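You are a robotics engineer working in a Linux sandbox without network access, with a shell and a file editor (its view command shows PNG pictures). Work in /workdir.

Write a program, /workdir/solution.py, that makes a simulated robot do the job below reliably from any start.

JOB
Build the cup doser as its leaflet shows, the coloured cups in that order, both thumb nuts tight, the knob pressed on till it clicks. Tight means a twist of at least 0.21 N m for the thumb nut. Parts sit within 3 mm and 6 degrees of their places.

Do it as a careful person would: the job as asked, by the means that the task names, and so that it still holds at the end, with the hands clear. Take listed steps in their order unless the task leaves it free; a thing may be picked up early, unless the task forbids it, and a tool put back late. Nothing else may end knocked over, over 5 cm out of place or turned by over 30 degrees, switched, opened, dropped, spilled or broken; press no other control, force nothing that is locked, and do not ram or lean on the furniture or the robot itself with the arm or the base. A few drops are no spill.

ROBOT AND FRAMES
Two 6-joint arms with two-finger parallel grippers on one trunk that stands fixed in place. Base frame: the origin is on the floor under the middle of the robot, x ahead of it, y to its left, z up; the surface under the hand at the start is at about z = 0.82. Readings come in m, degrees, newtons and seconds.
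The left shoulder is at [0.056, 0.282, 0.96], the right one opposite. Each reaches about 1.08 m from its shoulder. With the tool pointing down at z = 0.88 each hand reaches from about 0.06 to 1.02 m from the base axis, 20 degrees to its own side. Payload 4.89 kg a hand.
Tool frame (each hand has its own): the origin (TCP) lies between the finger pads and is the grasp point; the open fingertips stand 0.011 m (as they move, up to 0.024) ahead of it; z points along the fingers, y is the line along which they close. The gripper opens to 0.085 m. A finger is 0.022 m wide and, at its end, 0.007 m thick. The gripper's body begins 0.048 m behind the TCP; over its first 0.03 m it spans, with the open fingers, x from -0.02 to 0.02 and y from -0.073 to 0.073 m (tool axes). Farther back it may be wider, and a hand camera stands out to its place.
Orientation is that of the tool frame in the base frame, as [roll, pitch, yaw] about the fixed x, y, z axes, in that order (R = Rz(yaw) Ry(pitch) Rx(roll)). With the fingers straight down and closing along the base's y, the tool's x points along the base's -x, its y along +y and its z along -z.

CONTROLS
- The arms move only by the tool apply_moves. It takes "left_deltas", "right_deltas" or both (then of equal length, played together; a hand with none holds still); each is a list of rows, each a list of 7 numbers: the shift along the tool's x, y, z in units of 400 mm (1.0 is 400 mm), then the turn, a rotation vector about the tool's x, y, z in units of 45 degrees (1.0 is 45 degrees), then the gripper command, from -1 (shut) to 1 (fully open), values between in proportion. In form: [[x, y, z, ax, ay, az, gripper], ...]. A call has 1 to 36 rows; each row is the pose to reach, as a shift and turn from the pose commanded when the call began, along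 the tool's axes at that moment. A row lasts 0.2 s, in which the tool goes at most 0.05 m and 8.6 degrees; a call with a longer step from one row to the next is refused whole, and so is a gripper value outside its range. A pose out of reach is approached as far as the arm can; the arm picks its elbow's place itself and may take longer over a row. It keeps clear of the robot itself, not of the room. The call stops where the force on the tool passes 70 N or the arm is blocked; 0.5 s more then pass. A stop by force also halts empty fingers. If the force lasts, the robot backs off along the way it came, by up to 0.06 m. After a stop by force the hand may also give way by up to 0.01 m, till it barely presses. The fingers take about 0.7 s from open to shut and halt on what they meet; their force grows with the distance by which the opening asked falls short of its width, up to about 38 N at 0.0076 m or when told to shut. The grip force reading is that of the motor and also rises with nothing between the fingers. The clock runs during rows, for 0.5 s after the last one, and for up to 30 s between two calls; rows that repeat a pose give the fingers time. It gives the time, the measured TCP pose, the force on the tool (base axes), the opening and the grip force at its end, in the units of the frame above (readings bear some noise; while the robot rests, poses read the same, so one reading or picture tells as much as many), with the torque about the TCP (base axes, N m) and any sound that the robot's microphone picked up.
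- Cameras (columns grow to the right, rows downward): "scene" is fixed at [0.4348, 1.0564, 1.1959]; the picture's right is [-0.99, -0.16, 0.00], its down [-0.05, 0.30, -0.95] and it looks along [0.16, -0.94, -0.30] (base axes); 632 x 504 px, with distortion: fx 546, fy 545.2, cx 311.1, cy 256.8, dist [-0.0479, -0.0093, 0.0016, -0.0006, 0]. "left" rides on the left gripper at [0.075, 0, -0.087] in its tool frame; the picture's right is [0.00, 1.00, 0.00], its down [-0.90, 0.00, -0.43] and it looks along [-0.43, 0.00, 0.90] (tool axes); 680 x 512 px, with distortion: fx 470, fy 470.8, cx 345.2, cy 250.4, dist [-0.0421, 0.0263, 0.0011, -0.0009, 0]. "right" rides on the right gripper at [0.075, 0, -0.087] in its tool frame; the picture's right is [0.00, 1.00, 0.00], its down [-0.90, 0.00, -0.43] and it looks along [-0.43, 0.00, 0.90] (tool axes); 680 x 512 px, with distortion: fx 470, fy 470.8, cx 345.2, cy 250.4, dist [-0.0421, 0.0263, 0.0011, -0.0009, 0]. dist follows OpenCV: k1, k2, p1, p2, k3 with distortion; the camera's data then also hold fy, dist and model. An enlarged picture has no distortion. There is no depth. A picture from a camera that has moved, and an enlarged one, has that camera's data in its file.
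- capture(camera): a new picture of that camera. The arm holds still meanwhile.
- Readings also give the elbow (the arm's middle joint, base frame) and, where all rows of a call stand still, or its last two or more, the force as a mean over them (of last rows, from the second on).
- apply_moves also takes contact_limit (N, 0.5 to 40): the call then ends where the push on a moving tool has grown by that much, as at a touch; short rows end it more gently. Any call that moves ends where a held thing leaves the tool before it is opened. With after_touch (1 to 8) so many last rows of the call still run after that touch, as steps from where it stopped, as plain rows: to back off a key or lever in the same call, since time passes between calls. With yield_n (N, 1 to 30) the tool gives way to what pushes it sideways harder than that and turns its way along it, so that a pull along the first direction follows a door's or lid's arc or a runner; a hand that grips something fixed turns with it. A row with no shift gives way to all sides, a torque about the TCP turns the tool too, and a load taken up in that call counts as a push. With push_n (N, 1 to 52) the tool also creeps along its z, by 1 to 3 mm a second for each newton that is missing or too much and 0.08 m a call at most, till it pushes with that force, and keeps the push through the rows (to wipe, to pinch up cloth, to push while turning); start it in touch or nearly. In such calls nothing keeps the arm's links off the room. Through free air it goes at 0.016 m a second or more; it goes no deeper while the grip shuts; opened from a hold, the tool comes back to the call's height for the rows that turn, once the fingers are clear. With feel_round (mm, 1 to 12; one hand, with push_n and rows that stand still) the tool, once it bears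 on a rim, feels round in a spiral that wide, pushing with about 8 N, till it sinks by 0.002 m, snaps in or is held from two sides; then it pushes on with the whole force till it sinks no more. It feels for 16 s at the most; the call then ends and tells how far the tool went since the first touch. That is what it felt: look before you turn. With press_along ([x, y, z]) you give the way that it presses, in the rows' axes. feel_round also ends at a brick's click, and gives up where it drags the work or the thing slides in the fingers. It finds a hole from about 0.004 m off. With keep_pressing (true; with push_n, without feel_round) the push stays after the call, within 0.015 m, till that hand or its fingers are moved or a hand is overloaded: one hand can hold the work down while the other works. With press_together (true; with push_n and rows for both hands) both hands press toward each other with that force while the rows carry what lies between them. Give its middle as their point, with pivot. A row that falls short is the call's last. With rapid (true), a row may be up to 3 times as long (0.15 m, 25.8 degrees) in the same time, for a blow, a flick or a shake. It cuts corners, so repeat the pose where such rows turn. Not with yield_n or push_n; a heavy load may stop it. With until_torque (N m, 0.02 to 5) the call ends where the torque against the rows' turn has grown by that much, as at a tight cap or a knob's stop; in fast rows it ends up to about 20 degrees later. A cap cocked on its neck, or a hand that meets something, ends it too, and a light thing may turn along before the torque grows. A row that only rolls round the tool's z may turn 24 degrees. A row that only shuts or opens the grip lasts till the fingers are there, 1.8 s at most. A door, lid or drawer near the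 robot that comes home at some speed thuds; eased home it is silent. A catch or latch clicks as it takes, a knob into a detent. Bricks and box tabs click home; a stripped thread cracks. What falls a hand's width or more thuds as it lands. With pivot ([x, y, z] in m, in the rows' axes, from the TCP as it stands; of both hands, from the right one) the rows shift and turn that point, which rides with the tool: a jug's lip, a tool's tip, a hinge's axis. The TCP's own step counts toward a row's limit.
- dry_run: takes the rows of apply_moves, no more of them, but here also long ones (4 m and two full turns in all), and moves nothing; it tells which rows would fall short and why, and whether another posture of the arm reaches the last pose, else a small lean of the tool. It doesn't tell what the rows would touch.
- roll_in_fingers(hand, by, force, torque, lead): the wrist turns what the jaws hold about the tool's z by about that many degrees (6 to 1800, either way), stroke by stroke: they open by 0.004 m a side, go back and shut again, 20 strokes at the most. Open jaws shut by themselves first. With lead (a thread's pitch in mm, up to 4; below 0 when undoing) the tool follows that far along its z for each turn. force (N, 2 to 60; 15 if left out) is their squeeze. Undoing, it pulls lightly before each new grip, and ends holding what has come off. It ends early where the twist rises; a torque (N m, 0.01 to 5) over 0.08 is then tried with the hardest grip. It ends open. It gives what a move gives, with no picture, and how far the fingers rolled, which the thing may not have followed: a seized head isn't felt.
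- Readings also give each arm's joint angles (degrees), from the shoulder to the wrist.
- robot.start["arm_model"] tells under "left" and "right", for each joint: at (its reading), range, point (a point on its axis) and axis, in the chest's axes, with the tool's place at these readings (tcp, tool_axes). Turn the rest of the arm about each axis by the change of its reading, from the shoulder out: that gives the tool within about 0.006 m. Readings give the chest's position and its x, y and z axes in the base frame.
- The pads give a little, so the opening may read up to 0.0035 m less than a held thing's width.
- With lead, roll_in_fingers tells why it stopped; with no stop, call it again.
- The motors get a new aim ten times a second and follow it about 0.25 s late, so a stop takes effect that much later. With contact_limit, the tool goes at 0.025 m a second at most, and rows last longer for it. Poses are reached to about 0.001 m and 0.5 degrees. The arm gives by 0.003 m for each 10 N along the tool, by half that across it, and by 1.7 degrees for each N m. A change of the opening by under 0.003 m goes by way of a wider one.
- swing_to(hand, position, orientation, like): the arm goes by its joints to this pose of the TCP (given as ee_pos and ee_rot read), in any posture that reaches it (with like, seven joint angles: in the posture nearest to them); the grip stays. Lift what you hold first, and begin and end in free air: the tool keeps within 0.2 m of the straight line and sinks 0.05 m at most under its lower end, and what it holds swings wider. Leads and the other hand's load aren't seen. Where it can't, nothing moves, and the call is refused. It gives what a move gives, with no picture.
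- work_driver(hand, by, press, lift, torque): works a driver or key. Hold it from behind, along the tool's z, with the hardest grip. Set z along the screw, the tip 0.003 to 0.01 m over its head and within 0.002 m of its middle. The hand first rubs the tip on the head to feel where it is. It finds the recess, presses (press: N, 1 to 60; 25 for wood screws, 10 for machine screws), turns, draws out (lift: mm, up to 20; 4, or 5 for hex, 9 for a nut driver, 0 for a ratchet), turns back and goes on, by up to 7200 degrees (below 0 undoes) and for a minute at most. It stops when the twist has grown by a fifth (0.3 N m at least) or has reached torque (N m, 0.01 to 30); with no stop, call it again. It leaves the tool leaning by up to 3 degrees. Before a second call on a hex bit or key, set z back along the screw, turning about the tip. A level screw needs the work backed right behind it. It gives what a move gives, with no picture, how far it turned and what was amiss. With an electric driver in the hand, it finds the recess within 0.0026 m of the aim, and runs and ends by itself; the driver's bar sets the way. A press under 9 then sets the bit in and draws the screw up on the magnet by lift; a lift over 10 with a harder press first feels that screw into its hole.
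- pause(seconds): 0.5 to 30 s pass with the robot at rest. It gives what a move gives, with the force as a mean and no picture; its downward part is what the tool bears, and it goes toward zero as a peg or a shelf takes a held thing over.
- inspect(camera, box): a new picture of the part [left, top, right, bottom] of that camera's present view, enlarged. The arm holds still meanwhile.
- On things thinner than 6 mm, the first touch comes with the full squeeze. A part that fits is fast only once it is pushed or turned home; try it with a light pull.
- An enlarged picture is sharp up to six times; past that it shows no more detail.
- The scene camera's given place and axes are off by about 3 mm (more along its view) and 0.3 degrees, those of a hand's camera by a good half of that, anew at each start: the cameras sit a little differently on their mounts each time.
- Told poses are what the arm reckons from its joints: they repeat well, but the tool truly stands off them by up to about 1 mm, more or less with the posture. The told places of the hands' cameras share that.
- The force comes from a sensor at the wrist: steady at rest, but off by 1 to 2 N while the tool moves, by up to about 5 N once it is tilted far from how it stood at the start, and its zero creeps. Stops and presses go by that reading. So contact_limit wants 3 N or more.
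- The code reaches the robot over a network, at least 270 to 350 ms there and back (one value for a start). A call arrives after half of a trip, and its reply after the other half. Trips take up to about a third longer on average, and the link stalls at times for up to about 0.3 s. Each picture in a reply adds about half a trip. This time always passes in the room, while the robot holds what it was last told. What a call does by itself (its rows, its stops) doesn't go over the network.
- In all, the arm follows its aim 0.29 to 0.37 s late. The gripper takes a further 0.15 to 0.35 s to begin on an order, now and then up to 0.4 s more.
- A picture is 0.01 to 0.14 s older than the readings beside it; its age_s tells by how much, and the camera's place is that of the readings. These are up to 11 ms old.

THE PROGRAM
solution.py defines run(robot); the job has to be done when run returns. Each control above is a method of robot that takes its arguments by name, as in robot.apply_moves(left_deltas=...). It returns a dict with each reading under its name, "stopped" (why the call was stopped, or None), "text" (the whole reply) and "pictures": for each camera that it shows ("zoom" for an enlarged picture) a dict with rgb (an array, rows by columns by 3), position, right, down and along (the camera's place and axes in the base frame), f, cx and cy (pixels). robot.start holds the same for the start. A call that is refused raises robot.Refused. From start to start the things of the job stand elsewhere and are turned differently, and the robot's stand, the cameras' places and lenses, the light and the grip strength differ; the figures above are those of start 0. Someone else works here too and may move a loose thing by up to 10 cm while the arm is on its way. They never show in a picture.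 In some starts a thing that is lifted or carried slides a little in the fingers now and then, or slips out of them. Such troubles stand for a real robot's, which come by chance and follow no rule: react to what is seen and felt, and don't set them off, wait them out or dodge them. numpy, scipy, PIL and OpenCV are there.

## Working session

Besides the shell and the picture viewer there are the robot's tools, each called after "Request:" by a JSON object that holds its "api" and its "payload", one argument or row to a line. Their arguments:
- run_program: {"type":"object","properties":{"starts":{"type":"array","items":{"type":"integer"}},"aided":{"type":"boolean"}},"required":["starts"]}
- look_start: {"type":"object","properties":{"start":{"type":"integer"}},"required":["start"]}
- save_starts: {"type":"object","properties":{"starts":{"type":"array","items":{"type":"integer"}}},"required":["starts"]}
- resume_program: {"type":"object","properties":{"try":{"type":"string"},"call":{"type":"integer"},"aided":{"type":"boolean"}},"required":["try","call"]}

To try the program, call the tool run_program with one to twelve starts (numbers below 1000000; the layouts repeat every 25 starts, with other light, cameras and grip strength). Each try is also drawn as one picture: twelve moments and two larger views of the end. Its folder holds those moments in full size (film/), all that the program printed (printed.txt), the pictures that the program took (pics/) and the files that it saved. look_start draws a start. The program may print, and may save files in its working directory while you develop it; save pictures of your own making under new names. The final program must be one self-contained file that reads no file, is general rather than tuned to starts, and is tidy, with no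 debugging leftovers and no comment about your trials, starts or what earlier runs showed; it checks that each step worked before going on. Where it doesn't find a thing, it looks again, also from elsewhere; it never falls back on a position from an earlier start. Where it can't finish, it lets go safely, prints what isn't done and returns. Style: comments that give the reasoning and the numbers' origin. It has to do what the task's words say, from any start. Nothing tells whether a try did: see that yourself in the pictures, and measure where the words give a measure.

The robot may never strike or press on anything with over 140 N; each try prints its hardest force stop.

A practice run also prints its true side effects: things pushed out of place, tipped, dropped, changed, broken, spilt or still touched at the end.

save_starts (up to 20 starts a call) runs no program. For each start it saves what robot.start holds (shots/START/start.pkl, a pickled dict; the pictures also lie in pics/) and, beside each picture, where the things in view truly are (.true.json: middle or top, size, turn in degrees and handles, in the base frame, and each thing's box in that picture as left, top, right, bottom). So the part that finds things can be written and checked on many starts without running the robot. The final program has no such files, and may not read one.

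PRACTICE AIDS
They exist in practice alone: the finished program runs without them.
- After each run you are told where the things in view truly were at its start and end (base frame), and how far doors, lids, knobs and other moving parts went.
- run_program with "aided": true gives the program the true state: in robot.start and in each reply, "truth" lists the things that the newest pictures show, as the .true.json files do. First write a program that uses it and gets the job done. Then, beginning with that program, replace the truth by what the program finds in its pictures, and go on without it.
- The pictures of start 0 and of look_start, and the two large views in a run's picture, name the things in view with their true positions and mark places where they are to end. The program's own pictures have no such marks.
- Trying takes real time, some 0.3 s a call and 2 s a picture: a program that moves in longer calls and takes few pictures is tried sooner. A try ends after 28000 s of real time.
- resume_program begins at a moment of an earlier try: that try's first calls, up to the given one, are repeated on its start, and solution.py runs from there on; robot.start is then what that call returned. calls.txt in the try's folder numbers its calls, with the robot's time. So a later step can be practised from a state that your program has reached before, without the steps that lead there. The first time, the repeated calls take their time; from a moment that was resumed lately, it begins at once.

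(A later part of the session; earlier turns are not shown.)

```bash
cd /workdir; cat > tab.py <<'E'
import json,pickle,sys
for s in range(int(sys.argv[1]),25):
    th={}
    for c in ['scene','left','right']:
        for t in json.load(open(f'shots/{s}/pics/000_{c}.true.json'))['things']:
            if 'yaw' not in t: print('??',t); continue
            th[(t['name'],tuple(t['centre']))]=t
    d=pickle.load(open(f'shots/{s}/start.pkl','rb'))
    print('---',s,len(th),'L',d['left_ee_pos'],'R',d['right_ee_pos'],'scene',d['pictures']['scene']['position'])
    for k in sorted(th):
        t=th[k]
        print(' %s %s y%d t%d z%s'%(t['name'],t['centre'][:2],t['yaw'],t['tilt'],t['foot_top_z'][0]), {a:b for a,b in t.items() if a not in('name','centre','size','yaw','tilt','foot_top_z','box')} or '')
E
python3 tab.py 8
```

```text
?? {'name': 'gauge plunger', 'centre': [0.9, -0.5, 1.096], 'handles': [[0.9, -0.5, 1.156]], 'moves': 'slides', 'axis': [0.0, 0.0, -1.0], 'now': -0.0, 'shut_open': [0.0, 0.045], 'box': [331, 4, 346, 62]}
?? {'name': 'gauge plunger', 'centre': [0.9, -0.5, 1.096], 'handles': [[0.9, -0.5, 1.156]], 'moves': 'slides', 'axis': [0.0, 0.0, -1.0], 'now': -0.0, 'shut_open': [0.0, 0.045]}
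?? {'name': 'gauge plunger', 'centre': [0.9, -0.5, 1.096], 'handles': [[0.9, -0.5, 1.156]], 'moves': 'slides', 'axis': [0.0, 0.0, -1.0], 'now': -0.0, 'shut_open': [0.0, 0.045]}
--- 8 15 L [0.5469, 0.1227, 1.1474] R [0.6106, -0.4438, 1.1021] scene [0.3099 0.8379 1.4948]
 black spacer [0.809, 0.437] y-34 t0 z0.83 
 black spacer [0.815, 0.505] y174 t90 z0.817 
 blue bridge [0.796, 0.04] y-90 t0 z0.842 
 brass collar [0.684, 0.483] y12 t24 z0.819 
 cup wheel [0.746, 0.265] y-90 t0 z0.83 
 feed throat [0.635, -0.173] y146 t0 z0.83 
 green dose cup [0.772, -0.258] y113 t0 z0.83 
 green dose cup [0.853, -0.113] y176 t0 z0.82 
 red dose cup [0.598, -0.409] y117 t0 z0.82 
 red dose cup [0.854, -0.046] y30 t0 z0.82 
 spindle knob [0.856, 0.34] y-46 t0 z0.82 
 thumb nut [0.598, -0.292] y-37 t0 z0.83 
 thumb nut [0.869, -0.168] y-11 t0 z0.82 
 yellow dose cup [0.713, -0.216] y-13 t0 z0.83 
 yellow dose cup [0.742, -0.426] y-161 t0 z0.82 
--- 9 16 L [0.5276, 0.1891, 1.1392] R [0.5191, -0.211, 1.107] scene [0.3327 0.8177 1.5189]
 black spacer [0.678, 0.411] y42 t0 z0.83 
 black spacer [0.825, 0.549] y28 t0 z0.83 
 blue bridge [0.846, 0.14] y-90 t0 z0.842 
 brass collar [0.705, 0.539] y34 t0 z0.83 
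 cup wheel [0.796, 0.365] y-90 t0 z0.83 
 doser base [0.72, 0.14] y-90 t0 z0.83 
 feed throat [0.755, -0.259] y-73 t68 z0.805 
 green dose cup [0.709, -0.203] y-48 t0 z0.83 
 green dose cup [0.923, -0.163] y-119 t0 z0.82 
 red dose cup [0.72, -0.325] y41 t0 z0.82 
 red dose cup [0.914, 0.194] y112 t0 z0.82 
 spindle knob [0.921, 0.446] y-9 t0 z0.82 
 thumb nut [0.885, -0.244] y65 t47 z0.812 
 thumb nut [0.893, -0.056] y-61 t0 z0.82 
 yellow dose cup [0.735, -0.065] y-127 t0 z0.83 
 yellow dose cup [0.795, -0.334] y-15 t0 z0.82 
--- 10 16 L [0.5673, 0.1782, 1.1056] R [0.5968, -0.3546, 1.1585] scene [0.493  0.8721 1.5274]
 black spacer [0.665, 0.555] y80 t0 z0.83 
 black spacer [0.791, 0.485] y-47 t0 z0.83 
 blue bridge [0.796, 0.14] y-90 t0 z0.842 
 brass collar [0.617, 0.417] y93 t0 z0.83 
 cup wheel [0.746, 0.365] y-90 t0 z0.83 
 doser base [0.67, 0.14] y-90 t0 z0.83 
 feed throat [0.843, -0.251] y134 t0 z0.82 
 green dose cup [0.856, -0.052] y66 t0 z0.82 
 green dose cup [0.863, 0.132] y148 t0 z0.82 
 red dose cup [0.598, -0.032] y-151 t0 z0.83 
 red dose cup [0.847, -0.113] y149 t0 z0.82 
 spindle knob [0.601, 0.365] y109 t0 z0.83 
 thumb nut [0.652, -0.316] y118 t0 z0.82 
 thumb nut [0.728, -0.094] y-121 t0 z0.83 
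 yellow dose cup [0.729, -0.266] y33 t0 z0.83 
 yellow dose cup [0.753, -0.168] y112 t0 z0.83 
--- 11 16 L [0.5446, 0.1316, 1.1009] R [0.6015, -0.3524, 1.1364] scene [0.1805 1.0456 1.7208]
 black spacer [0.64, 0.46] y163 t0 z0.83 
 black spacer [0.728, 0.495] y-32 t0 z0.82 
 blue bridge [0.796, 0.04] y-90 t0 z0.842 
 brass collar [0.814, 0.478] y-148 t36 z0.816 
 cup wheel [0.746, 0.265] y-90 t0 z0.83 
 doser base [0.67, 0.04] y-90 t0 z0.83 
 feed throat [0.64, -0.131] y-178 t0 z0.83 
 green dose cup [0.86, -0.326] y83 t83 z0.813 
 green dose cup [0.86, -0.006] y166 t0 z0.82 
 red dose cup [0.729, -0.148] y88 t0 z0.83 
 red dose cup [0.784, -0.272] y-93 t0 z0.83 
 spindle knob [0.697, 0.419] y38 t0 z0.83 
 thumb nut [0.606, -0.283] y-164 t0 z0.83 
 thumb nut [0.724, -0.426] y91 t0 z0.82 
 yellow dose cup [0.801, -0.413] y-128 t0 z0.82 
 yellow dose cup [0.806, -0.145] y102 t0 z0.83 
--- 12 16 L [0.462, 0.1081, 1.1618] R [0.4933, -0.2675, 1.1255] scene [-0.1486  0.734   1.9388]
 black spacer [0.513, 0.514] y10 t0 z0.83 
 black spacer [0.738, 0.528] y-92 t0 z0.82 
 blue bridge [0.696, 0.09] y-90 t0 z0.842 
 brass collar [0.507, 0.346] y93 t0 z0.83 
 cup wheel [0.646, 0.315] y-90 t0 z0.83 
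 doser base [0.57, 0.09] y-90 t0 z0.83 
 feed throat [0.712, -0.351] y87 t0 z0.82 
 green dose cup [0.522, -0.225] y98 t0 z0.83 
 green dose cup [0.544, -0.383] y161 t83 z0.813 
 red dose cup [0.641, -0.225] y-4 t0 z0.83 
 red dose cup [0.756, -0.237] y118 t0 z0.82 
 spindle knob [0.753, 0.426] y-75 t0 z0.82 
 thumb nut [0.574, -0.099] y-44 t0 z0.83 
 thumb nut [0.601, -0.375] y-53 t0 z0.82 
 yellow dose cup [0.592, -0.162] y-90 t0 z0.83 
 yellow dose cup [0.768, -0.165] y163 t0 z0.82 
--- 13 16 L [0.5297, 0.1841, 1.1233] R [0.5825, -0.2903, 1.0967] scene [ 0.1396 -0.4169  1.5827]
 black spacer [0.609, 0.586] y-121 t0 z0.83 
 black spacer [0.82, 0.354] y-8 t0 z0.82 
 blue bridge [0.746, 0.19] y-90 t0 z0.842 
 brass collar [0.789, 0.517] y-1 t24 z0.82 
 cup wheel [0.696, 0.415] y-90 t0 z0.83 
 doser base [0.62, 0.19] y-90 t0 z0.83 
 feed throat [0.758, -0.205] y-19 t0 z0.83 
 green dose cup [0.653, 0.013] y-115 t0 z0.83 
 green dose cup [0.663, -0.082] y142 t0 z0.83 
 red dose cup [0.591, -0.078] y171 t0 z0.83 
 red dose cup [0.8, 0.041] y-79 t0 z0.82 
 spindle knob [0.554, 0.404] y55 t0 z0.83 
 thumb nut [0.597, -0.136] y73 t0 z0.83 
 thumb nut [0.784, -0.078] y101 t48 z0.814 
 yellow dose cup [0.557, -0.221] y-67 t0 z0.83 
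 yellow dose cup [0.687, -0.229] y136 t0 z0.83 
--- 14 16 L [0.5238, 0.2008, 1.0828] R [0.5998, -0.2752, 1.0702] scene [0.3859 0.2875 1.9665]
 black spacer [0.661, 0.548] y-105 t0 z0.83 
 black spacer [0.793, 0.656] y-177 t90 z0.816 
 blue bridge [0.796, 0.19] y-90 t0 z0.842 
 brass collar [0.599, 0.473] y-101 t0 z0.83 
 cup wheel [0.797, 0.431] y162 t0 z0.83 
 doser base [0.67, 0.19] y-90 t0 z0.83 
 feed throat [0.838, -0.225] y32 t0 z0.82 
 green dose cup [0.617, -0.131] y162 t0 z0.83 
 green dose cup [0.732, -0.185] y42 t0 z0.83 
 red dose cup [0.619, -0.257] y-141 t0 z0.82 
 red dose cup [0.753, -0.253] y-63 t0 z0.82 
 spindle knob [0.682, 0.588] y85 t0 z0.83 
 thumb nut [0.64, 0.017] y-32 t0 z0.83 
 thumb nut [0.684, -0.264] y98 t0 z0.82 
 yellow dose cup [0.734, -0.123] y122 t0 z0.83 
 yellow dose cup [0.844, -0.146] y170 t0 z0.82 
--- 15 16 L [0.5374, 0.1588, 1.1585] R [0.4948, -0.2626, 1.1708] scene [0.4159 0.0459 1.9461]
 black spacer [0.71, 0.545] y-134 t0 z0.82 
 black spacer [0.863, 0.498] y121 t0 z0.82 
 blue bridge [0.796, 0.09] y-90 t0 z0.842 
 brass collar [0.632, 0.426] y-61 t0 z0.83 
 cup wheel [0.746, 0.315] y-90 t0 z0.83 
 doser base [0.67, 0.09] y-90 t0 z0.83 
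 feed throat [0.712, -0.152] y133 t0 z0.83 
 green dose cup [0.598, -0.144] y3 t0 z0.83 
 green dose cup [0.615, -0.321] y-33 t0 z0.83 
 red dose cup [0.781, -0.223] y155 t0 z0.83 
 red dose cup [0.838, -0.203] y-54 t0 z0.82 
 spindle knob [0.87, 0.416] y-45 t180 z0.82 
 thumb nut [0.614, -0.265] y-95 t0 z0.83 
 thumb nut [0.841, -0.063] y-87 t90 z0.816 
 yellow dose cup [0.733, -0.375] y-56 t0 z0.82 
 yellow dose cup [0.877, -0.086] y7 t0 z0.82 
--- 16 16 L [0.5686, 0.253, 1.1294] R [0.5084, -0.236, 1.1307] scene [0.1359 1.1435 1.7226]
 black spacer [0.626, 0.489] y17 t0 z0.83 
 black spacer [0.651, 0.592] y80 t0 z0.82 
 blue bridge [0.696, 0.14] y-90 t0 z0.842 
 brass collar [0.53, 0.355] y-90 t0 z0.83 
 cup wheel [0.646, 0.365] y-90 t0 z0.83 
 doser base [0.57, 0.14] y-90 t0 z0.83 
 feed throat [0.679, -0.194] y-24 t0 z0.83 
 green dose cup [0.537, -0.104] y100 t0 z0.83 
 green dose cup [0.725, -0.087] y-146 t0 z0.83 
 red dose cup [0.628, -0.046] y-112 t0 z0.83 
 red dose cup [0.753, 0.046] y-15 t0 z0.82 
 spindle knob [0.74, 0.479] y-169 t0 z0.82 
 thumb nut [0.536, -0.301] y93 t16 z0.818 
 thumb nut [0.601, -0.171] y-23 t0 z0.83 
 yellow dose cup [0.594, -0.313] y-2 t0 z0.82 
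 yellow dose cup [0.758, 0.13] y-144 t0 z0.82 
--- 17 16 L [0.6338, 0.2015, 1.1002] R [0.4803, -0.2891, 1.1723] scene [ 0.4314 -0.6559  1.5565]
 black spacer [0.609, 0.392] y49 t0 z0.83 
 blue bridge [0.796, 0.09] y-90 t0 z0.842 
 brass collar [0.856, 0.309] y-8 t0 z0.82 
 cup wheel [0.744, 0.388] y175 t0 z0.83 
 doser base [0.67, 0.09] y-90 t0 z0.83 
 doser kit board [0.708, 0.09] y-90 t0 z0.82 
 feed throat [0.71, -0.335] y106 t0 z0.83 
 green dose cup [0.634, -0.069] y-175 t0 z0.83 
 green dose cup [0.729, -0.243] y-74 t0 z0.83 
 red dose cup [0.629, -0.258] y-12 t0 z0.83 
 red dose cup [0.721, -0.119] y-100 t0 z0.83 
 spindle knob [0.848, 0.161] y29 t0 z0.82 
 thumb nut [0.643, -0.369] y119 t0 z0.82 
 thumb nut [0.847, -0.268] y-18 t0 z0.82 
 yellow dose cup [0.824, -0.317] y-176 t0 z0.83 
 yellow dose cup [0.871, -0.126] y81 t83 z0.811 
--- 18 16 L [0.5339, 0.1714, 1.1172] R [0.502, -0.2492, 1.1012] scene [0.4015 0.7653 1.5723]
 black spacer [0.704, 0.427] y99 t0 z0.83 
 black spacer [0.902, 0.171] y19 t0 z0.82 
 blue bridge [0.846, 0.09] y-90 t0 z0.842 
 brass collar [0.709, 0.487] y172 t0 z0.83 
 cup wheel [0.796, 0.315] y-90 t0 z0.83 
 doser base [0.72, 0.09] y-90 t0 z0.83 
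 feed throat [0.788, -0.249] y169 t0 z0.83 
 green dose cup [0.645, -0.112] y-91 t0 z0.83 
 green dose cup [0.921, -0.176] y100 t0 z0.82 
 red dose cup [0.712, -0.381] y-155 t0 z0.82 
 red dose cup [0.717, -0.218] y-150 t0 z0.83 
 spindle knob [0.913, 0.392] y43 t0 z0.82 
 thumb nut [0.742, -0.316] y6 t0 z0.83 
 thumb nut [0.855, -0.148] y-32 t0 z0.83 
 yellow dose cup [0.81, -0.432] y173 t180 z0.82 
 yellow dose cup [0.947, -0.29] y-11 t180 z0.82 
?? {'name': 'gauge plunger', 'centre': [0.9, -0.4, 1.096], 'handles': [[0.9, -0.4, 1.156]], 'moves': 'slides', 'axis': [0.0, 0.0, -1.0], 'now': -0.0, 'shut_open': [0.0, 0.045], 'box': [276, 47, 290, 97]}
?? {'name': 'gauge plunger', 'centre': [0.9, -0.4, 1.096], 'handles': [[0.9, -0.4, 1.156]], 'moves': 'slides', 'axis': [0.0, 0.0, -1.0], 'now': -0.0, 'shut_open': [0.0, 0.045]}
?? {'name': 'gauge plunger', 'centre': [0.9, -0.4, 1.096], 'handles': [[0.9, -0.4, 1.156]], 'moves': 'slides', 'axis': [0.0, 0.0, -1.0], 'now': -0.0, 'shut_open': [0.0, 0.045]}
--- 19 15 L [0.5272, 0.1903, 1.1426] R [0.6263, -0.3254, 1.1471] scene [0.4948 0.9111 1.502 ]
 black spacer [0.641, 0.562] y56 t0 z0.83 
 black spacer [0.87, 0.281] y102 t0 z0.82 
 blue bridge [0.796, 0.14] y-90 t0 z0.842 
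 brass collar [0.724, 0.473] y-150 t0 z0.83 
 cup wheel [0.746, 0.365] y-90 t0 z0.83 
 feed throat [0.672, -0.303] y-10 t0 z0.82 
 green dose cup [0.611, -0.035] y-63 t0 z0.83 
 green dose cup [0.758, -0.268] y70 t0 z0.83 
 red dose cup [0.823, -0.037] y18 t0 z0.83 
 red dose cup [0.848, -0.205] y-102 t85 z0.813 
 spindle knob [0.634, 0.445] y60 t0 z0.83 
 thumb nut [0.627, -0.166] y44 t0 z0.83 
 thumb nut [0.76, -0.02] y-88 t0 z0.83 
 yellow dose cup [0.762, -0.163] y-149 t0 z0.83 
 yellow dose cup [0.887, -0.08] y-55 t0 z0.82 
--- 20 16 L [0.5241, 0.1988, 1.1709] R [0.5266, -0.1928, 1.1724] scene [ 0.4825 -0.5528  1.619 ]
 black spacer [0.734, 0.547] y12 t0 z0.83 
 black spacer [0.902, 0.152] y43 t0 z0.82 
 blue bridge [0.846, 0.14] y-90 t0 z0.842 
 brass collar [0.935, 0.442] y87 t0 z0.82 
 cup wheel [0.796, 0.365] y-90 t0 z0.83 
 doser base [0.72, 0.14] y-90 t0 z0.83 
 feed throat [0.804, -0.278] y30 t0 z0.83 
 green dose cup [0.746, -0.107] y108 t0 z0.83 
 green dose cup [0.748, -0.172] y-165 t0 z0.83 
 red dose cup [0.907, -0.137] y-174 t0 z0.82 
 red dose cup [0.915, 0.21] y115 t0 z0.82 
 spindle knob [0.691, 0.458] y-179 t0 z0.83 
 thumb nut [0.652, -0.122] y107 t0 z0.83 
 thumb nut [0.803, -0.098] y1 t0 z0.83 
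 yellow dose cup [0.659, -0.266] y-83 t0 z0.83 
 yellow dose cup [0.892, -0.024] y87 t0 z0.82 
?? {'name': 'gauge plunger', 'centre': [0.95, -0.55, 1.096], 'handles': [[0.95, -0.55, 1.156]], 'moves': 'slides', 'axis': [0.0, 0.0, -1.0], 'now': -0.0, 'shut_open': [0.0, 0.045], 'box': [337, 40, 352, 95]}
?? {'name': 'gauge plunger', 'centre': [0.95, -0.55, 1.096], 'handles': [[0.95, -0.55, 1.156]], 'moves': 'slides', 'axis': [0.0, 0.0, -1.0], 'now': -0.0, 'shut_open': [0.0, 0.045]}
?? {'name': 'gauge plunger', 'centre': [0.95, -0.55, 1.096], 'handles': [[0.95, -0.55, 1.156]], 'moves': 'slides', 'axis': [0.0, 0.0, -1.0], 'now': -0.0, 'shut_open': [0.0, 0.045]}
--- 21 15 L [0.4713, 0.0532, 1.1592] R [0.5775, -0.4075, 1.1189] scene [0.3183 0.7218 1.5144]
 black spacer [0.648, 0.351] y-94 t0 z0.83 
 black spacer [0.82, 0.434] y-177 t0 z0.82 
 blue bridge [0.846, -0.01] y-90 t0 z0.842 
 brass collar [0.885, 0.324] y-150 t31 z0.817 
 cup wheel [0.796, 0.215] y-90 t0 z0.83 
 feed throat [0.913, -0.384] y103 t69 z0.793 
 green dose cup [0.66, -0.368] y129 t0 z0.83 
 green dose cup [0.744, -0.204] y122 t0 z0.83 
 red dose cup [0.758, -0.301] y-111 t0 z0.83 
 red dose cup [0.929, -0.297] y-142 t0 z0.82 
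 spindle knob [0.745, 0.37] y150 t0 z0.83 
 thumb nut [0.68, -0.439] y-154 t0 z0.83 
 thumb nut [0.78, -0.4] y165 t0 z0.83 
 yellow dose cup [0.677, -0.179] y52 t0 z0.83 
 yellow dose cup [0.814, -0.319] y17 t0 z0.83 
--- 22 16 L [0.609, 0.2285, 1.1269] R [0.4911, -0.2699, 1.1494] scene [-0.0251 -0.9774  2.1683]
 black spacer [0.711, 0.482] y-77 t0 z0.82 
 black spacer [0.914, 0.364] y-9 t0 z0.82 
 blue bridge [0.846, 0.04] y-90 t0 z0.842 
 brass collar [0.797, 0.495] y-162 t0 z0.82 
 cup wheel [0.796, 0.265] y-90 t0 z0.83 
 doser base [0.72, 0.04] y-90 t0 z0.83 
 feed throat [0.83, -0.306] y-142 t4 z0.831 
 green dose cup [0.794, -0.191] y-45 t0 z0.83 
 green dose cup [0.943, -0.177] y-27 t0 z0.82 
 red dose cup [0.724, -0.214] y30 t0 z0.83 
 red dose cup [0.923, -0.007] y-115 t0 z0.82 
 spindle knob [0.918, 0.308] y105 t0 z0.82 
 thumb nut [0.716, -0.418] y-16 t0 z0.82 
 thumb nut [0.769, -0.416] y-125 t0 z0.82 
 yellow dose cup [0.899, -0.296] y92 t0 z0.82 
 yellow dose cup [0.901, -0.167] y84 t83 z0.811 
--- 23 16 L [0.5416, 0.145, 1.1251] R [0.5108, -0.2312, 1.1155] scene [0.2155 0.7432 1.6267]
 black spacer [0.55, 0.43] y13 t0 z0.83 
 black spacer [0.636, 0.532] y37 t0 z0.83 
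 blue bridge [0.696, 0.14] y-90 t0 z0.842 
 brass collar [0.774, 0.21] y-71 t0 z0.82 
 cup wheel [0.668, 0.395] y87 t0 z0.83 
 doser base [0.57, 0.14] y-90 t0 z0.83 
 feed throat [0.578, -0.22] y106 t0 z0.83 
 green dose cup [0.602, -0.153] y52 t0 z0.83 
 green dose cup [0.702, -0.135] y-169 t0 z0.83 
 red dose cup [0.567, -0.331] y77 t0 z0.82 
 red dose cup [0.696, -0.227] y-59 t0 z0.83 
 spindle knob [0.764, 0.523] y-12 t180 z0.82 
 thumb nut [0.512, -0.299] y-172 t47 z0.815 
 thumb nut [0.615, -0.301] y-174 t16 z0.818 
 yellow dose cup [0.715, -0.078] y-118 t0 z0.83 
 yellow dose cup [0.754, -0.001] y-59 t83 z0.813 
--- 24 16 L [0.5411, 0.1463, 1.1554] R [0.4908, -0.2704, 1.173] scene [0.3643 0.1252 1.9475]
 black spacer [0.51, 0.418] y23 t0 z0.83 
 black spacer [0.778, 0.262] y171 t0 z0.82 
 blue bridge [0.696, 0.04] y-90 t0 z0.842 
 cup wheel [0.646, 0.265] y-90 t0 z0.83 
 doser base [0.57, 0.04] y-90 t0 z0.83 
 doser kit board [0.608, 0.04] y-90 t0 z0.82 
 feed throat [0.702, -0.328] y93 t0 z0.83 
 green dose cup [0.633, -0.295] y92 t0 z0.83 
 green dose cup [0.788, -0.201] y-157 t0 z0.82 
 red dose cup [0.611, -0.419] y-176 t83 z0.811 
 red dose cup [0.701, -0.265] y74 t0 z0.83 
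 spindle knob [0.619, 0.383] y140 t0 z0.83 
 thumb nut [0.52, -0.387] y-115 t0 z0.83 
 thumb nut [0.675, -0.403] y128 t14 z0.817 
 yellow dose cup [0.676, -0.143] y-33 t0 z0.83 
 yellow dose cup [0.759, -0.046] y8 t0 z0.82 
```

```bash
cd /workdir; cat > mont.py <<'E'
import sys,cv2,numpy as np
def mont(files,out,cols=3,scale=1.0):
    ims=[cv2.imread(f) if isinstance(f,str) else f for f in files]
    h=max(i.shape[0] for i in ims); w=max(i.shape[1] for i in ims)
    rows=(len(ims)+cols-1)//cols
    M=np.zeros((rows*h,cols*w,3),np.uint8)
    for k,i in enumerate(ims):
        M[(k//cols)*h:(k//cols)*h+i.shape[0],(k%cols)*w:(k%cols)*w+i.shape[1]]=i
    if scale!=1: M=cv2.resize(M,None,fx=scale,fy=scale,interpolation=cv2.INTER_AREA if scale<1 else cv2.INTER_CUBIC)
    cv2.imwrite(out,M)
if __name__=='__main__':
    mont(sys.argv[4:],sys.argv[1],int(sys.argv[2]),float(sys.argv[3]))
E
mkdir -p v; python3 mont.py v/m.png 3 1 shots/{2,3,4,9,14,15}/pics/000_scene.png
```

```text
(no output)
```

View /workdir/v/m.png

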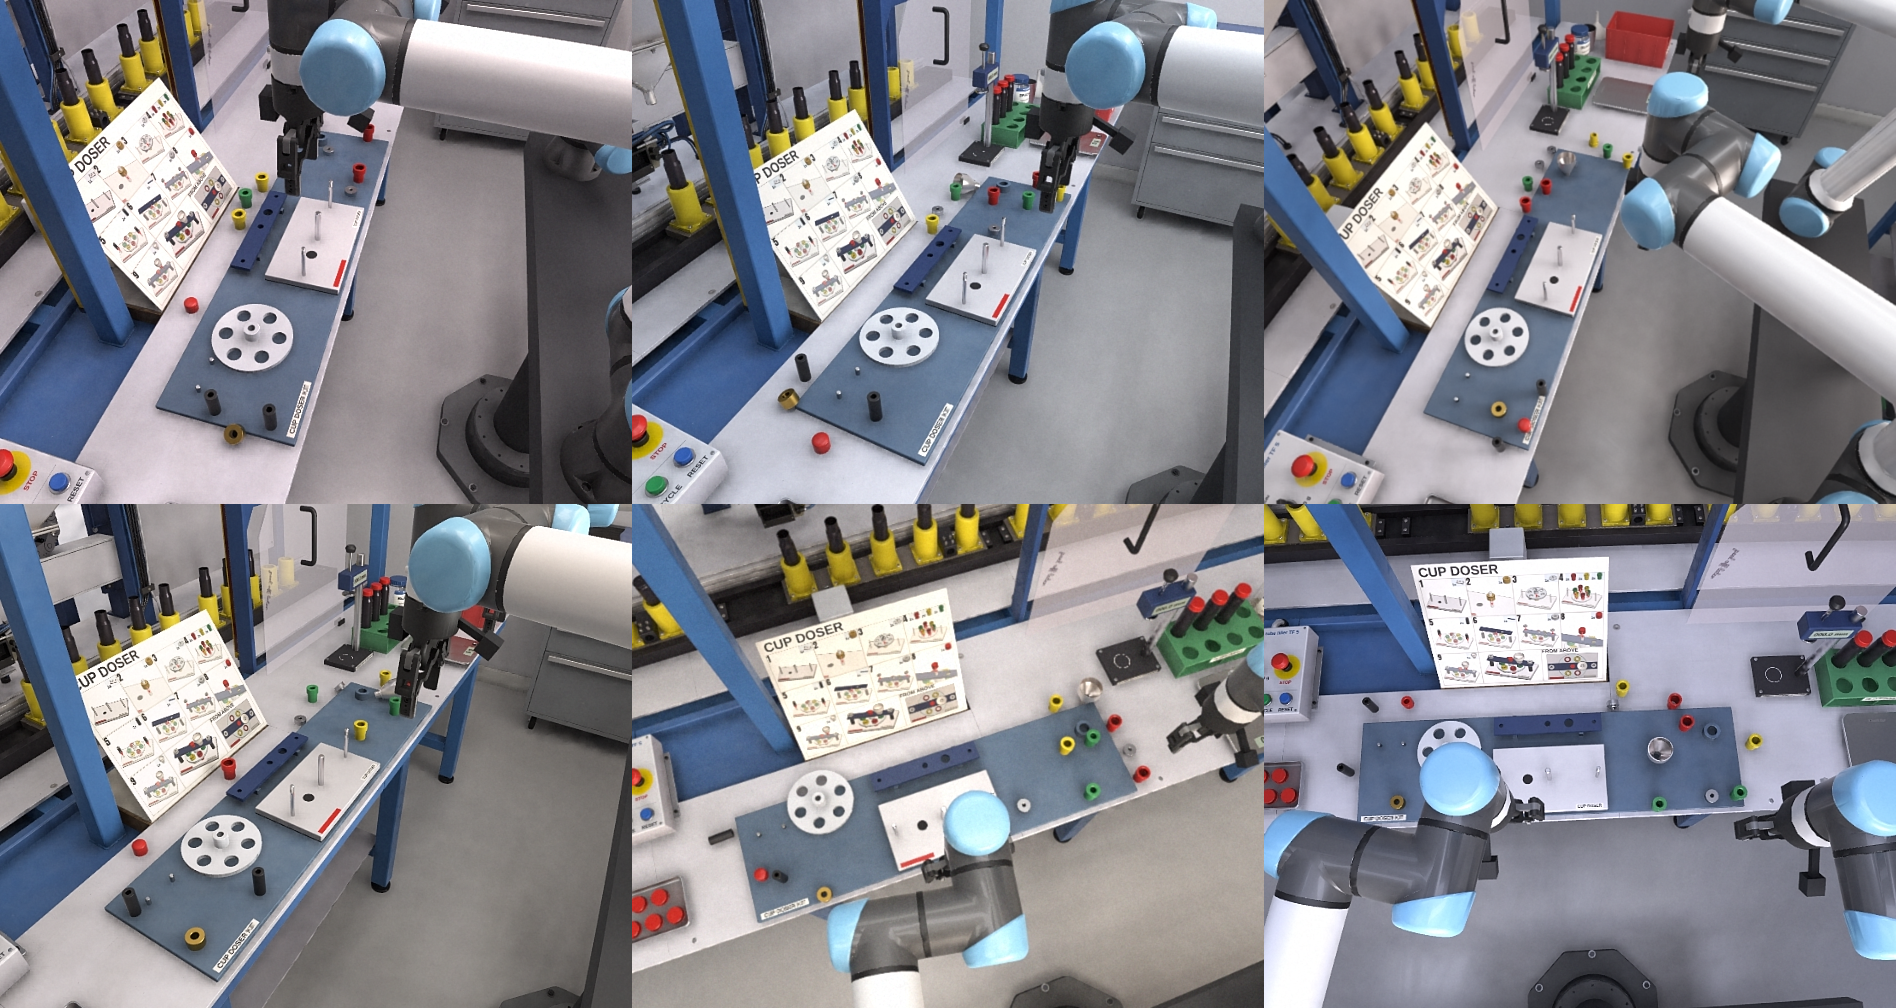

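```bash
cd /workdir; cat > lib0.py <<'E'
import numpy as np, cv2, pickle
from scipy.spatial.transform import Rotation as Rot
DOWN=np.diag([-1.,1,-1])
def RZ(d): return Rot.from_euler('z',d,degrees=True).as_matrix()
def RY(d): return Rot.from_euler('y',d,degrees=True).as_matrix()
def RX(d): return Rot.from_euler('x',d,degrees=True).as_matrix()
class Arm:
    def __init__(s,robot,name):
        s.r=robot; s.n=name; s.last=robot.start
        s.p=np.array(s.last[name+'_ee_pos']); s.R=Rot.from_euler('xyz',s.last[name+'_ee_rot'],degrees=True).as_matrix(); s.g=np.clip(s.last[name+'_finger_gap']/0.085*2-1,-1,1)
        if s.last[name+'_grasp_force']>5: s.g=-1
    def rows(s,p,R,g,step=0.045,ang=8.0,hold=0):
        d=s.R.T@(np.array(p)-s.p); rv=Rot.from_matrix(s.R.T@R).as_rotvec(degrees=True)
        n=max(1,int(np.ceil(max(np.linalg.norm(d)/step,np.linalg.norm(rv)/ang))))
        rows=[[*(d*k/n/0.4),*(rv*k/n/45),g] for k in range(1,n+1)]
        return rows+[rows[-1]]*hold
    def go(s,p=None,R=None,g=None,step=0.045,ang=8.0,hold=0,**kw):
        p=s.p if p is None else np.array(p,float); R=s.R if R is None else R; g=s.g if g is None else g
        rows=s.rows(p,R,g,step,ang,hold)
        r=s.r.apply_moves(**{s.n+'_deltas':[[float(v) for v in row] for row in rows]},**kw)
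        s.last=r; s.g=g
        if r['stopped']:
            print('STOP',r['stopped']); s.sync()
        else: s.p=p; s.R=R
        return r
    def sync(s,r=None):
        r=r or s.last
        s.p=np.array(r[s.n+'_ee_pos']); s.R=Rot.from_euler('xyz',r[s.n+'_ee_rot'],degrees=True).as_matrix()
E
cat > p1.py <<'E'
def run(robot):
    L=Arm(robot,'left')
    r=L.go([0.72,0.19,1.14],RY(-28)@DOWN)
    print(r['text']); print(r.keys(), r['pictures'].keys())
    r=robot.capture(camera='left'); print(r['text'])
    for j in range(3):
        for i in range(3):
            r=robot.inspect(camera='left',box=[80+i*170,30+j*130,80+i*170+200,30+j*130+150])
    print(r['text'],{k:v for k,v in r['pictures']['zoom'].items() if k!='rgb'},r['pictures']['zoom']['rgb'].shape)
E
cat lib0.py p1.py > solution.py
```

```text
(no output)
```

Request:
{"api": "run_program", "payload": {
  "starts": [0]
}}

```text
start 0: the program ran to its end; ended at 8 s after 11 calls; force stops 0; side effects: none; picture: runs/004_start0/film.png
truly, at the start (base frame, m): brass collar middle [0.549, 0.547, 0.839], turned -142.0 degrees; cup wheel middle [0.696, 0.415, 0.845], turned -90.0 degrees; green dose cup middle [0.626, -0.109, 0.85], turned -90.0 degrees; yellow dose cup middle [0.728, -0.28, 0.84], turned -93.0 degrees; red dose cup middle [0.555, -0.158, 0.85], turned 176.0 degrees; green dose cup middle [0.562, -0.079, 0.85], turned 101.0 degrees; yellow dose cup middle [0.687, -0.165, 0.85], turned 177.0 degrees; red dose cup middle [0.798, -0.103, 0.834], turned 91.0 degrees; blue bridge middle [0.746, 0.19, 0.846], turned -90.0 degrees; feed throat middle [0.825, -0.012, 0.852], turned 90.0 degrees; black spacer middle [0.832, 0.443, 0.846], turned 77.0 degrees; black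 spacer middle [0.574, 0.442, 0.855], turned -62.0 degrees; thumb nut middle [0.679, -0.101, 0.838], turned 13.0 degrees; thumb nut middle [0.57, 0.002, 0.838], turned 83.0 degrees; spindle knob middle [0.836, 0.489, 0.831], turned 39.0 degrees; doser base middle [0.62, 0.19, 0.875], turned -90.0 degrees
truly, at the end (base frame, m): brass collar middle [0.549, 0.547, 0.839], turned -142.0 degrees; cup wheel middle [0.696, 0.415, 0.845], turned -90.0 degrees; green dose cup middle [0.626, -0.109, 0.85], turned -90.0 degrees; yellow dose cup middle [0.728, -0.28, 0.84], turned -93.0 degrees; red dose cup middle [0.555, -0.158, 0.85], turned 176.0 degrees; green dose cup middle [0.562, -0.079, 0.85], turned 101.0 degrees; yellow dose cup middle [0.687, -0.165, 0.85], turned 177.0 degrees; red dose cup middle [0.798, -0.103, 0.834], turned 91.0 degrees; blue bridge middle [0.746, 0.19, 0.846], turned -90.0 degrees; feed throat middle [0.825, -0.012, 0.852], turned 90.0 degrees; black spacer middle [0.832, 0.443, 0.846], turned 77.0 degrees; black spacer middle [0.574, 0.442, 0.855], turned -62.0 degrees; thumb nut middle [0.679, -0.101, 0.838], turned 13.0 degrees; thumb nut middle [0.57, 0.002, 0.838], turned 83.0 degrees; spindle knob middle [0.836, 0.489, 0.831], turned 39.0 degrees; doser base middle [0.62, 0.19, 0.875], turned -90.0 degrees
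clock: 1.8
left_ee_pos: [0.7198, 0.1899, 1.1406]
left_ee_rot: [-179.9, 27.6, -179.8]
left_ft_force: [-0.9, 0.6, 0.5]
left_ft_torque: [-0.13, -0.1, -0.04]
left_finger_gap: 0.0852
left_grasp_force: 0.1
left_joint angles: [9.8, 14.1, 0.0, 85.2, 126.5, 94.6, 8.9]
left_elbow: [0.161, 0.396, 1.3721]
right_ee_pos: [0.5166, -0.2165, 1.0941]
right_ee_rot: [179.9, 0.0, -180.0]
right_ft_force: [-0.8, 0.1, -0.3]
right_ft_torque: [-0.03, -0.09, 0.0]
right_finger_gap: 0.0852
right_grasp_force: 0.1
right_joint angles: [8.5, -1.0, 0.0, 98.1, 97.2, 90.0, 8.5]
right_elbow: [0.052, -0.4138, 1.3851]
left joints allow a turn about the tool's z of: [180.0, -160.0]
chest position: [0.0001, 0.0001, 0.96]
chest axes: [[1.0, -0.0001, 0.0001], [0.0001, 1.0, 0.0], [-0.0001, 0.0, 1.0]]
dict_keys(['stopped', 'text', 'clock', 'left_ee_pos', 'left_ee_rot', 'left_ft_force', 'left_ft_torque', 'left_finger_gap', 'left_grasp_force', 'left_joint angles', 'left_elbow', 'right_ee_pos', 'right_ee_rot', 'right_ft_force', 'right_ft_torque', 'right_finger_gap', 'right_grasp_force', 'right_joint angles', 'right_elbow', "left joints allow a turn about the tool's z of", 'chest position', 'chest axes', 'pictures']) dict_keys([])
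taken
3.33 times; it has an f, cx and cy of its own {'position': array([0.6138, 0.1899, 1.1835]), 'right': array([-0.0014,  1.    , -0.0035]), 'down': array([0.5974, 0.0037, 0.802 ]), 'along': array([ 0.802 , -0.0009, -0.5974]), 'f': 1564.8, 'cx': -249.6, 'cy': -128.9, 'age_s': 0.014} (513, 680, 3)
```

```bash
cd /workdir; ls runs/004_start0 runs/004_start0/pics; cat runs/004_start0/calls.txt
```

```text
runs/004_start0:
calls.txt
film
film.png
pics
printed.txt
solution.py

runs/004_start0/pics:
000_left.json
000_left.png
000_right.json
000_right.png
000_scene.json
000_scene.png
002_left.json
002_left.png
003_zoom.json
003_zoom.png
004_zoom.json
004_zoom.png
005_zoom.json
005_zoom.png
006_zoom.json
006_zoom.png
007_zoom.json
007_zoom.png
009_zoom.json
009_zoom.png
010_zoom.json
010_zoom.png
011_zoom.json
011_zoom.png
012_zoom.json
012_zoom.png
1 1.8 s apply_moves
2 2.2 s capture
3 2.9 s inspect
4 3.4 s inspect
5 4.0 s inspect
6 4.6 s inspect
7 5.1 s inspect
8 5.7 s inspect
9 6.3 s inspect
10 6.8 s inspect
11 7.4 s inspect
```

View /workdir/runs/004_start0/pics/002_left.png

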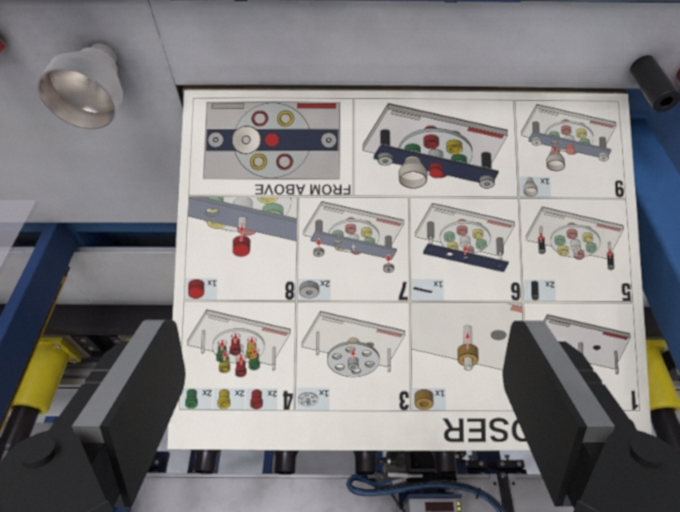

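```bash
cd /workdir; python3 - <<'E'
import cv2,glob
from mont import mont
f=sorted(glob.glob('runs/004_start0/pics/*zoom.png'))[::-1]
mont([cv2.imread(x)[::-1,::-1] for x in f],'v/m.png',3,1)
E
```

```text
(no output)
```

View /workdir/v/m.png

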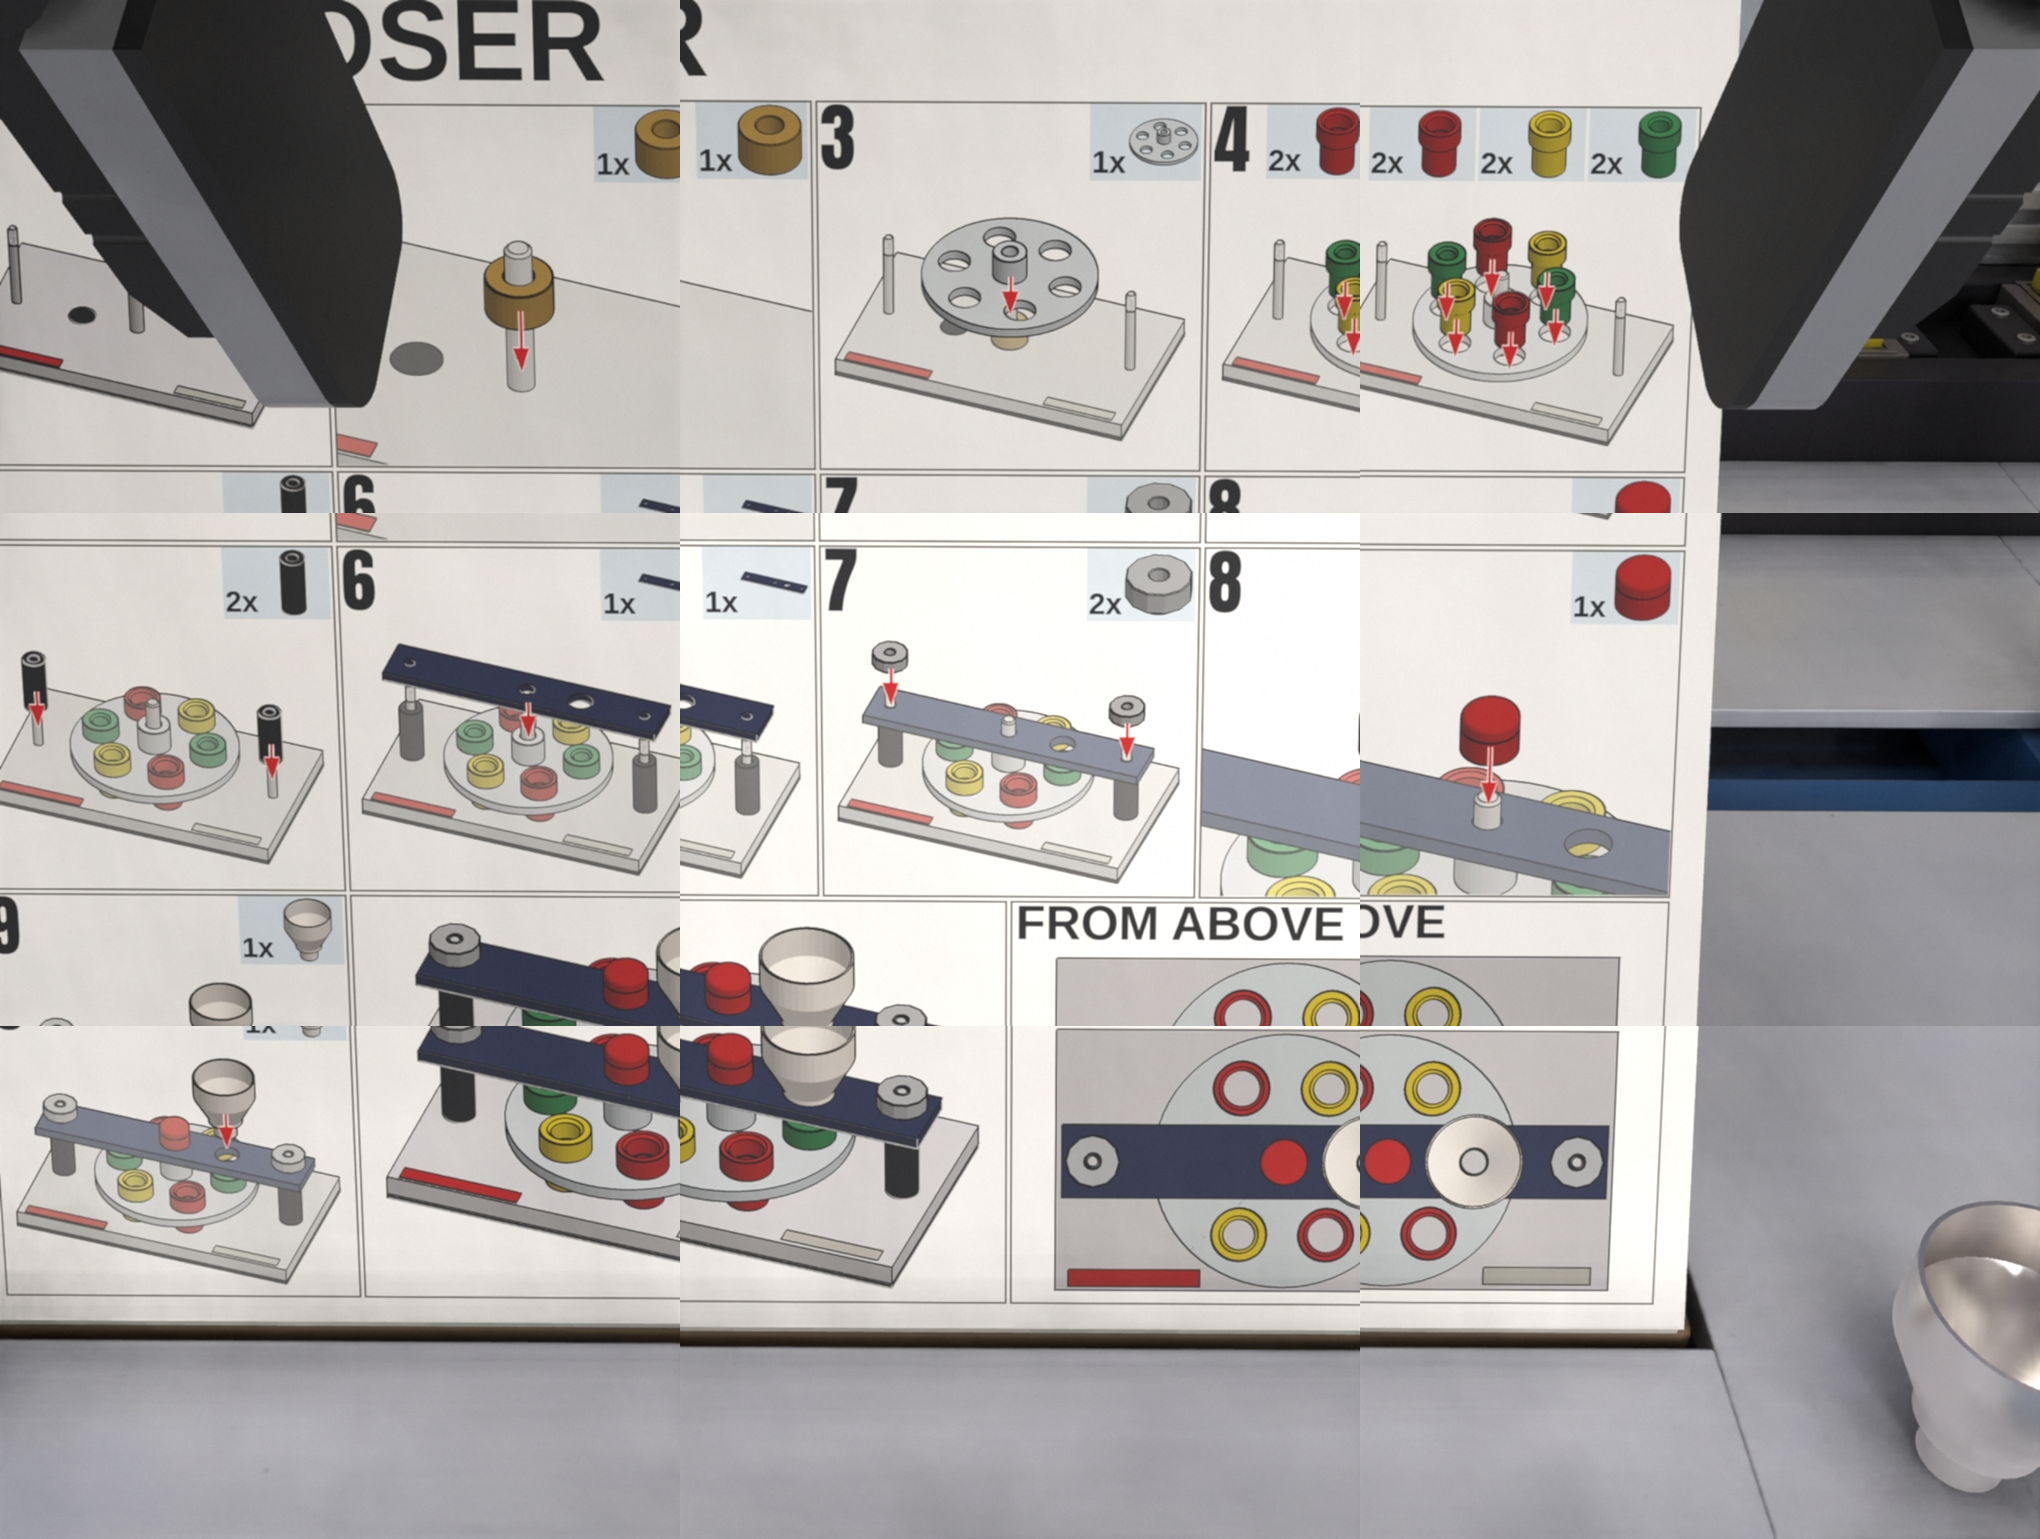

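```bash
cd /workdir; cat > vis0.py <<'E'
import numpy as np, cv2, pickle, json
def proj(pic,P):
    P=np.asarray(P,float)
    d=P-np.asarray(pic['position'])
    z=d@np.asarray(pic['along']); x=d@np.asarray(pic['right'])/z; y=d@np.asarray(pic['down'])/z
    if 'dist' in pic:
        k1,k2,p1,p2,k3=pic['dist']; r2=x*x+y*y; rad=1+k1*r2+k2*r2*r2+k3*r2**3
        x,y=x*rad+2*p1*x*y+p2*(r2+2*x*x), y*rad+p1*(r2+2*y*y)+2*p2*x*y
    return np.stack([pic['f']*x+pic['cx'],pic.get('fy',pic['f'])*y+pic['cy']],-1)
def ray(pic,uv):
    uv=np.asarray(uv,float)
    x=(uv[...,0]-pic['cx'])/pic['f']; y=(uv[...,1]-pic['cy'])/pic.get('fy',pic['f'])
    if 'dist' in pic:
        k1,k2,p1,p2,k3=pic['dist']; x0,y0=x,y
        for _ in range(8):
            r2=x*x+y*y; rad=1+k1*r2+k2*r2*r2+k3*r2**3
            x,y=(x0-2*p1*x*y-p2*(r2+2*x*x))/rad,(y0-p1*(r2+2*y*y)-2*p2*x*y)/rad
    return x[...,None]*np.asarray(pic['right'])+y[...,None]*np.asarray(pic['down'])+np.asarray(pic['along'])
def onz(pic,uv,z):
    d=ray(pic,uv); o=np.asarray(pic['position'])
    return o+d*((z-o[2])/d[...,2])[...,None]
def load(path):
    p=json.load(open(path.replace('.png','.json'))); p={k:(np.array(v) if isinstance(v,list) else v) for k,v in p.items()}
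    p['rgb']=cv2.imread(path)[...,::-1].copy(); return p
def truth(s):
    th={}
    for c in ['scene','left','right']:
        for t in json.load(open(f'/workdir/shots/{s%25}/pics/000_{c}.true.json'))['things']:
            if 'yaw' in t: th[(t['name'],tuple(t['centre']))]=t
    return list(th.values())
def base_of(s):
    b=[t for t in truth(s) if t['name']=='blue bridge'][0]['centre']
    return np.array([b[0]-0.126,b[1]])
def ortho(pic,x0,x1,y0,y1,z,res):
    xs=np.arange(x1,x0,-res); ys=np.arange(y1,y0,-res)
    X,Y=np.meshgrid(xs,ys,indexing='ij'); uv=proj(pic,np.stack([X,Y,np.full_like(X,z)],-1)).astype(np.float32)
    return cv2.remap(pic['rgb'],uv[...,0],uv[...,1],cv2.INTER_CUBIC)
E
python3 - <<'E'
from vis0 import *
from mont import mont
p=load('runs/004_start0/pics/002_left.png')
print(onz(p,[[184,90],[627,93]],0.825))
for ang in (50,55,60,65):
    o=onz(p,np.array([184,90.]),0.825); n=np.array([-np.sin(np.radians(ang)),0,np.cos(np.radians(ang))])
    d=ray(p,np.array([[168,449.],[650,450],[627,93]])); t=((o-p['position'])@n)/(d@n)
    print(ang,(p['position']+d*t[:,None]).round(3).tolist())
ims=[]
for s in range(25):
    d=pickle.load(open(f'shots/{s}/start.pkl','rb')); b=base_of(s); row=[]
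    for c in ['scene','left']:
        u,v=np.meshgrid(np.linspace(0.22,-0.22,220),np.linspace(0.2,-0.03,115))
        a=np.radians(58)
        P=np.stack([b[0]+0.235+v*np.cos(a),b[1]+u,0.825+v*np.sin(a)],-1)
        pic=d['pictures'][c]; uv=proj(pic,P).astype(np.float32)
        row.append(cv2.remap(pic['rgb'],uv[...,0],uv[...,1],cv2.INTER_CUBIC)[...,::-1])
    im=np.vstack(row).copy(); cv2.putText(im,str(s),(2,14),0,0.5,(0,0,255),1); ims.append(im)
mont(ims,'v/m.png',7,1.3)
E
```

```text
[[0.85932055 0.04674227 0.825     ]
 [0.85957392 0.4394972  0.825     ]]
50 [[1.068, 0.027, 1.074], [1.068, 0.473, 1.074], [0.859, 0.439, 0.825]]
55 [[1.039, 0.037, 1.081], [1.039, 0.455, 1.081], [0.859, 0.439, 0.825]]
60 [[1.011, 0.047, 1.088], [1.011, 0.438, 1.088], [0.859, 0.439, 0.825]]
65 [[0.985, 0.056, 1.094], [0.985, 0.421, 1.094], [0.859, 0.439, 0.825]]
```

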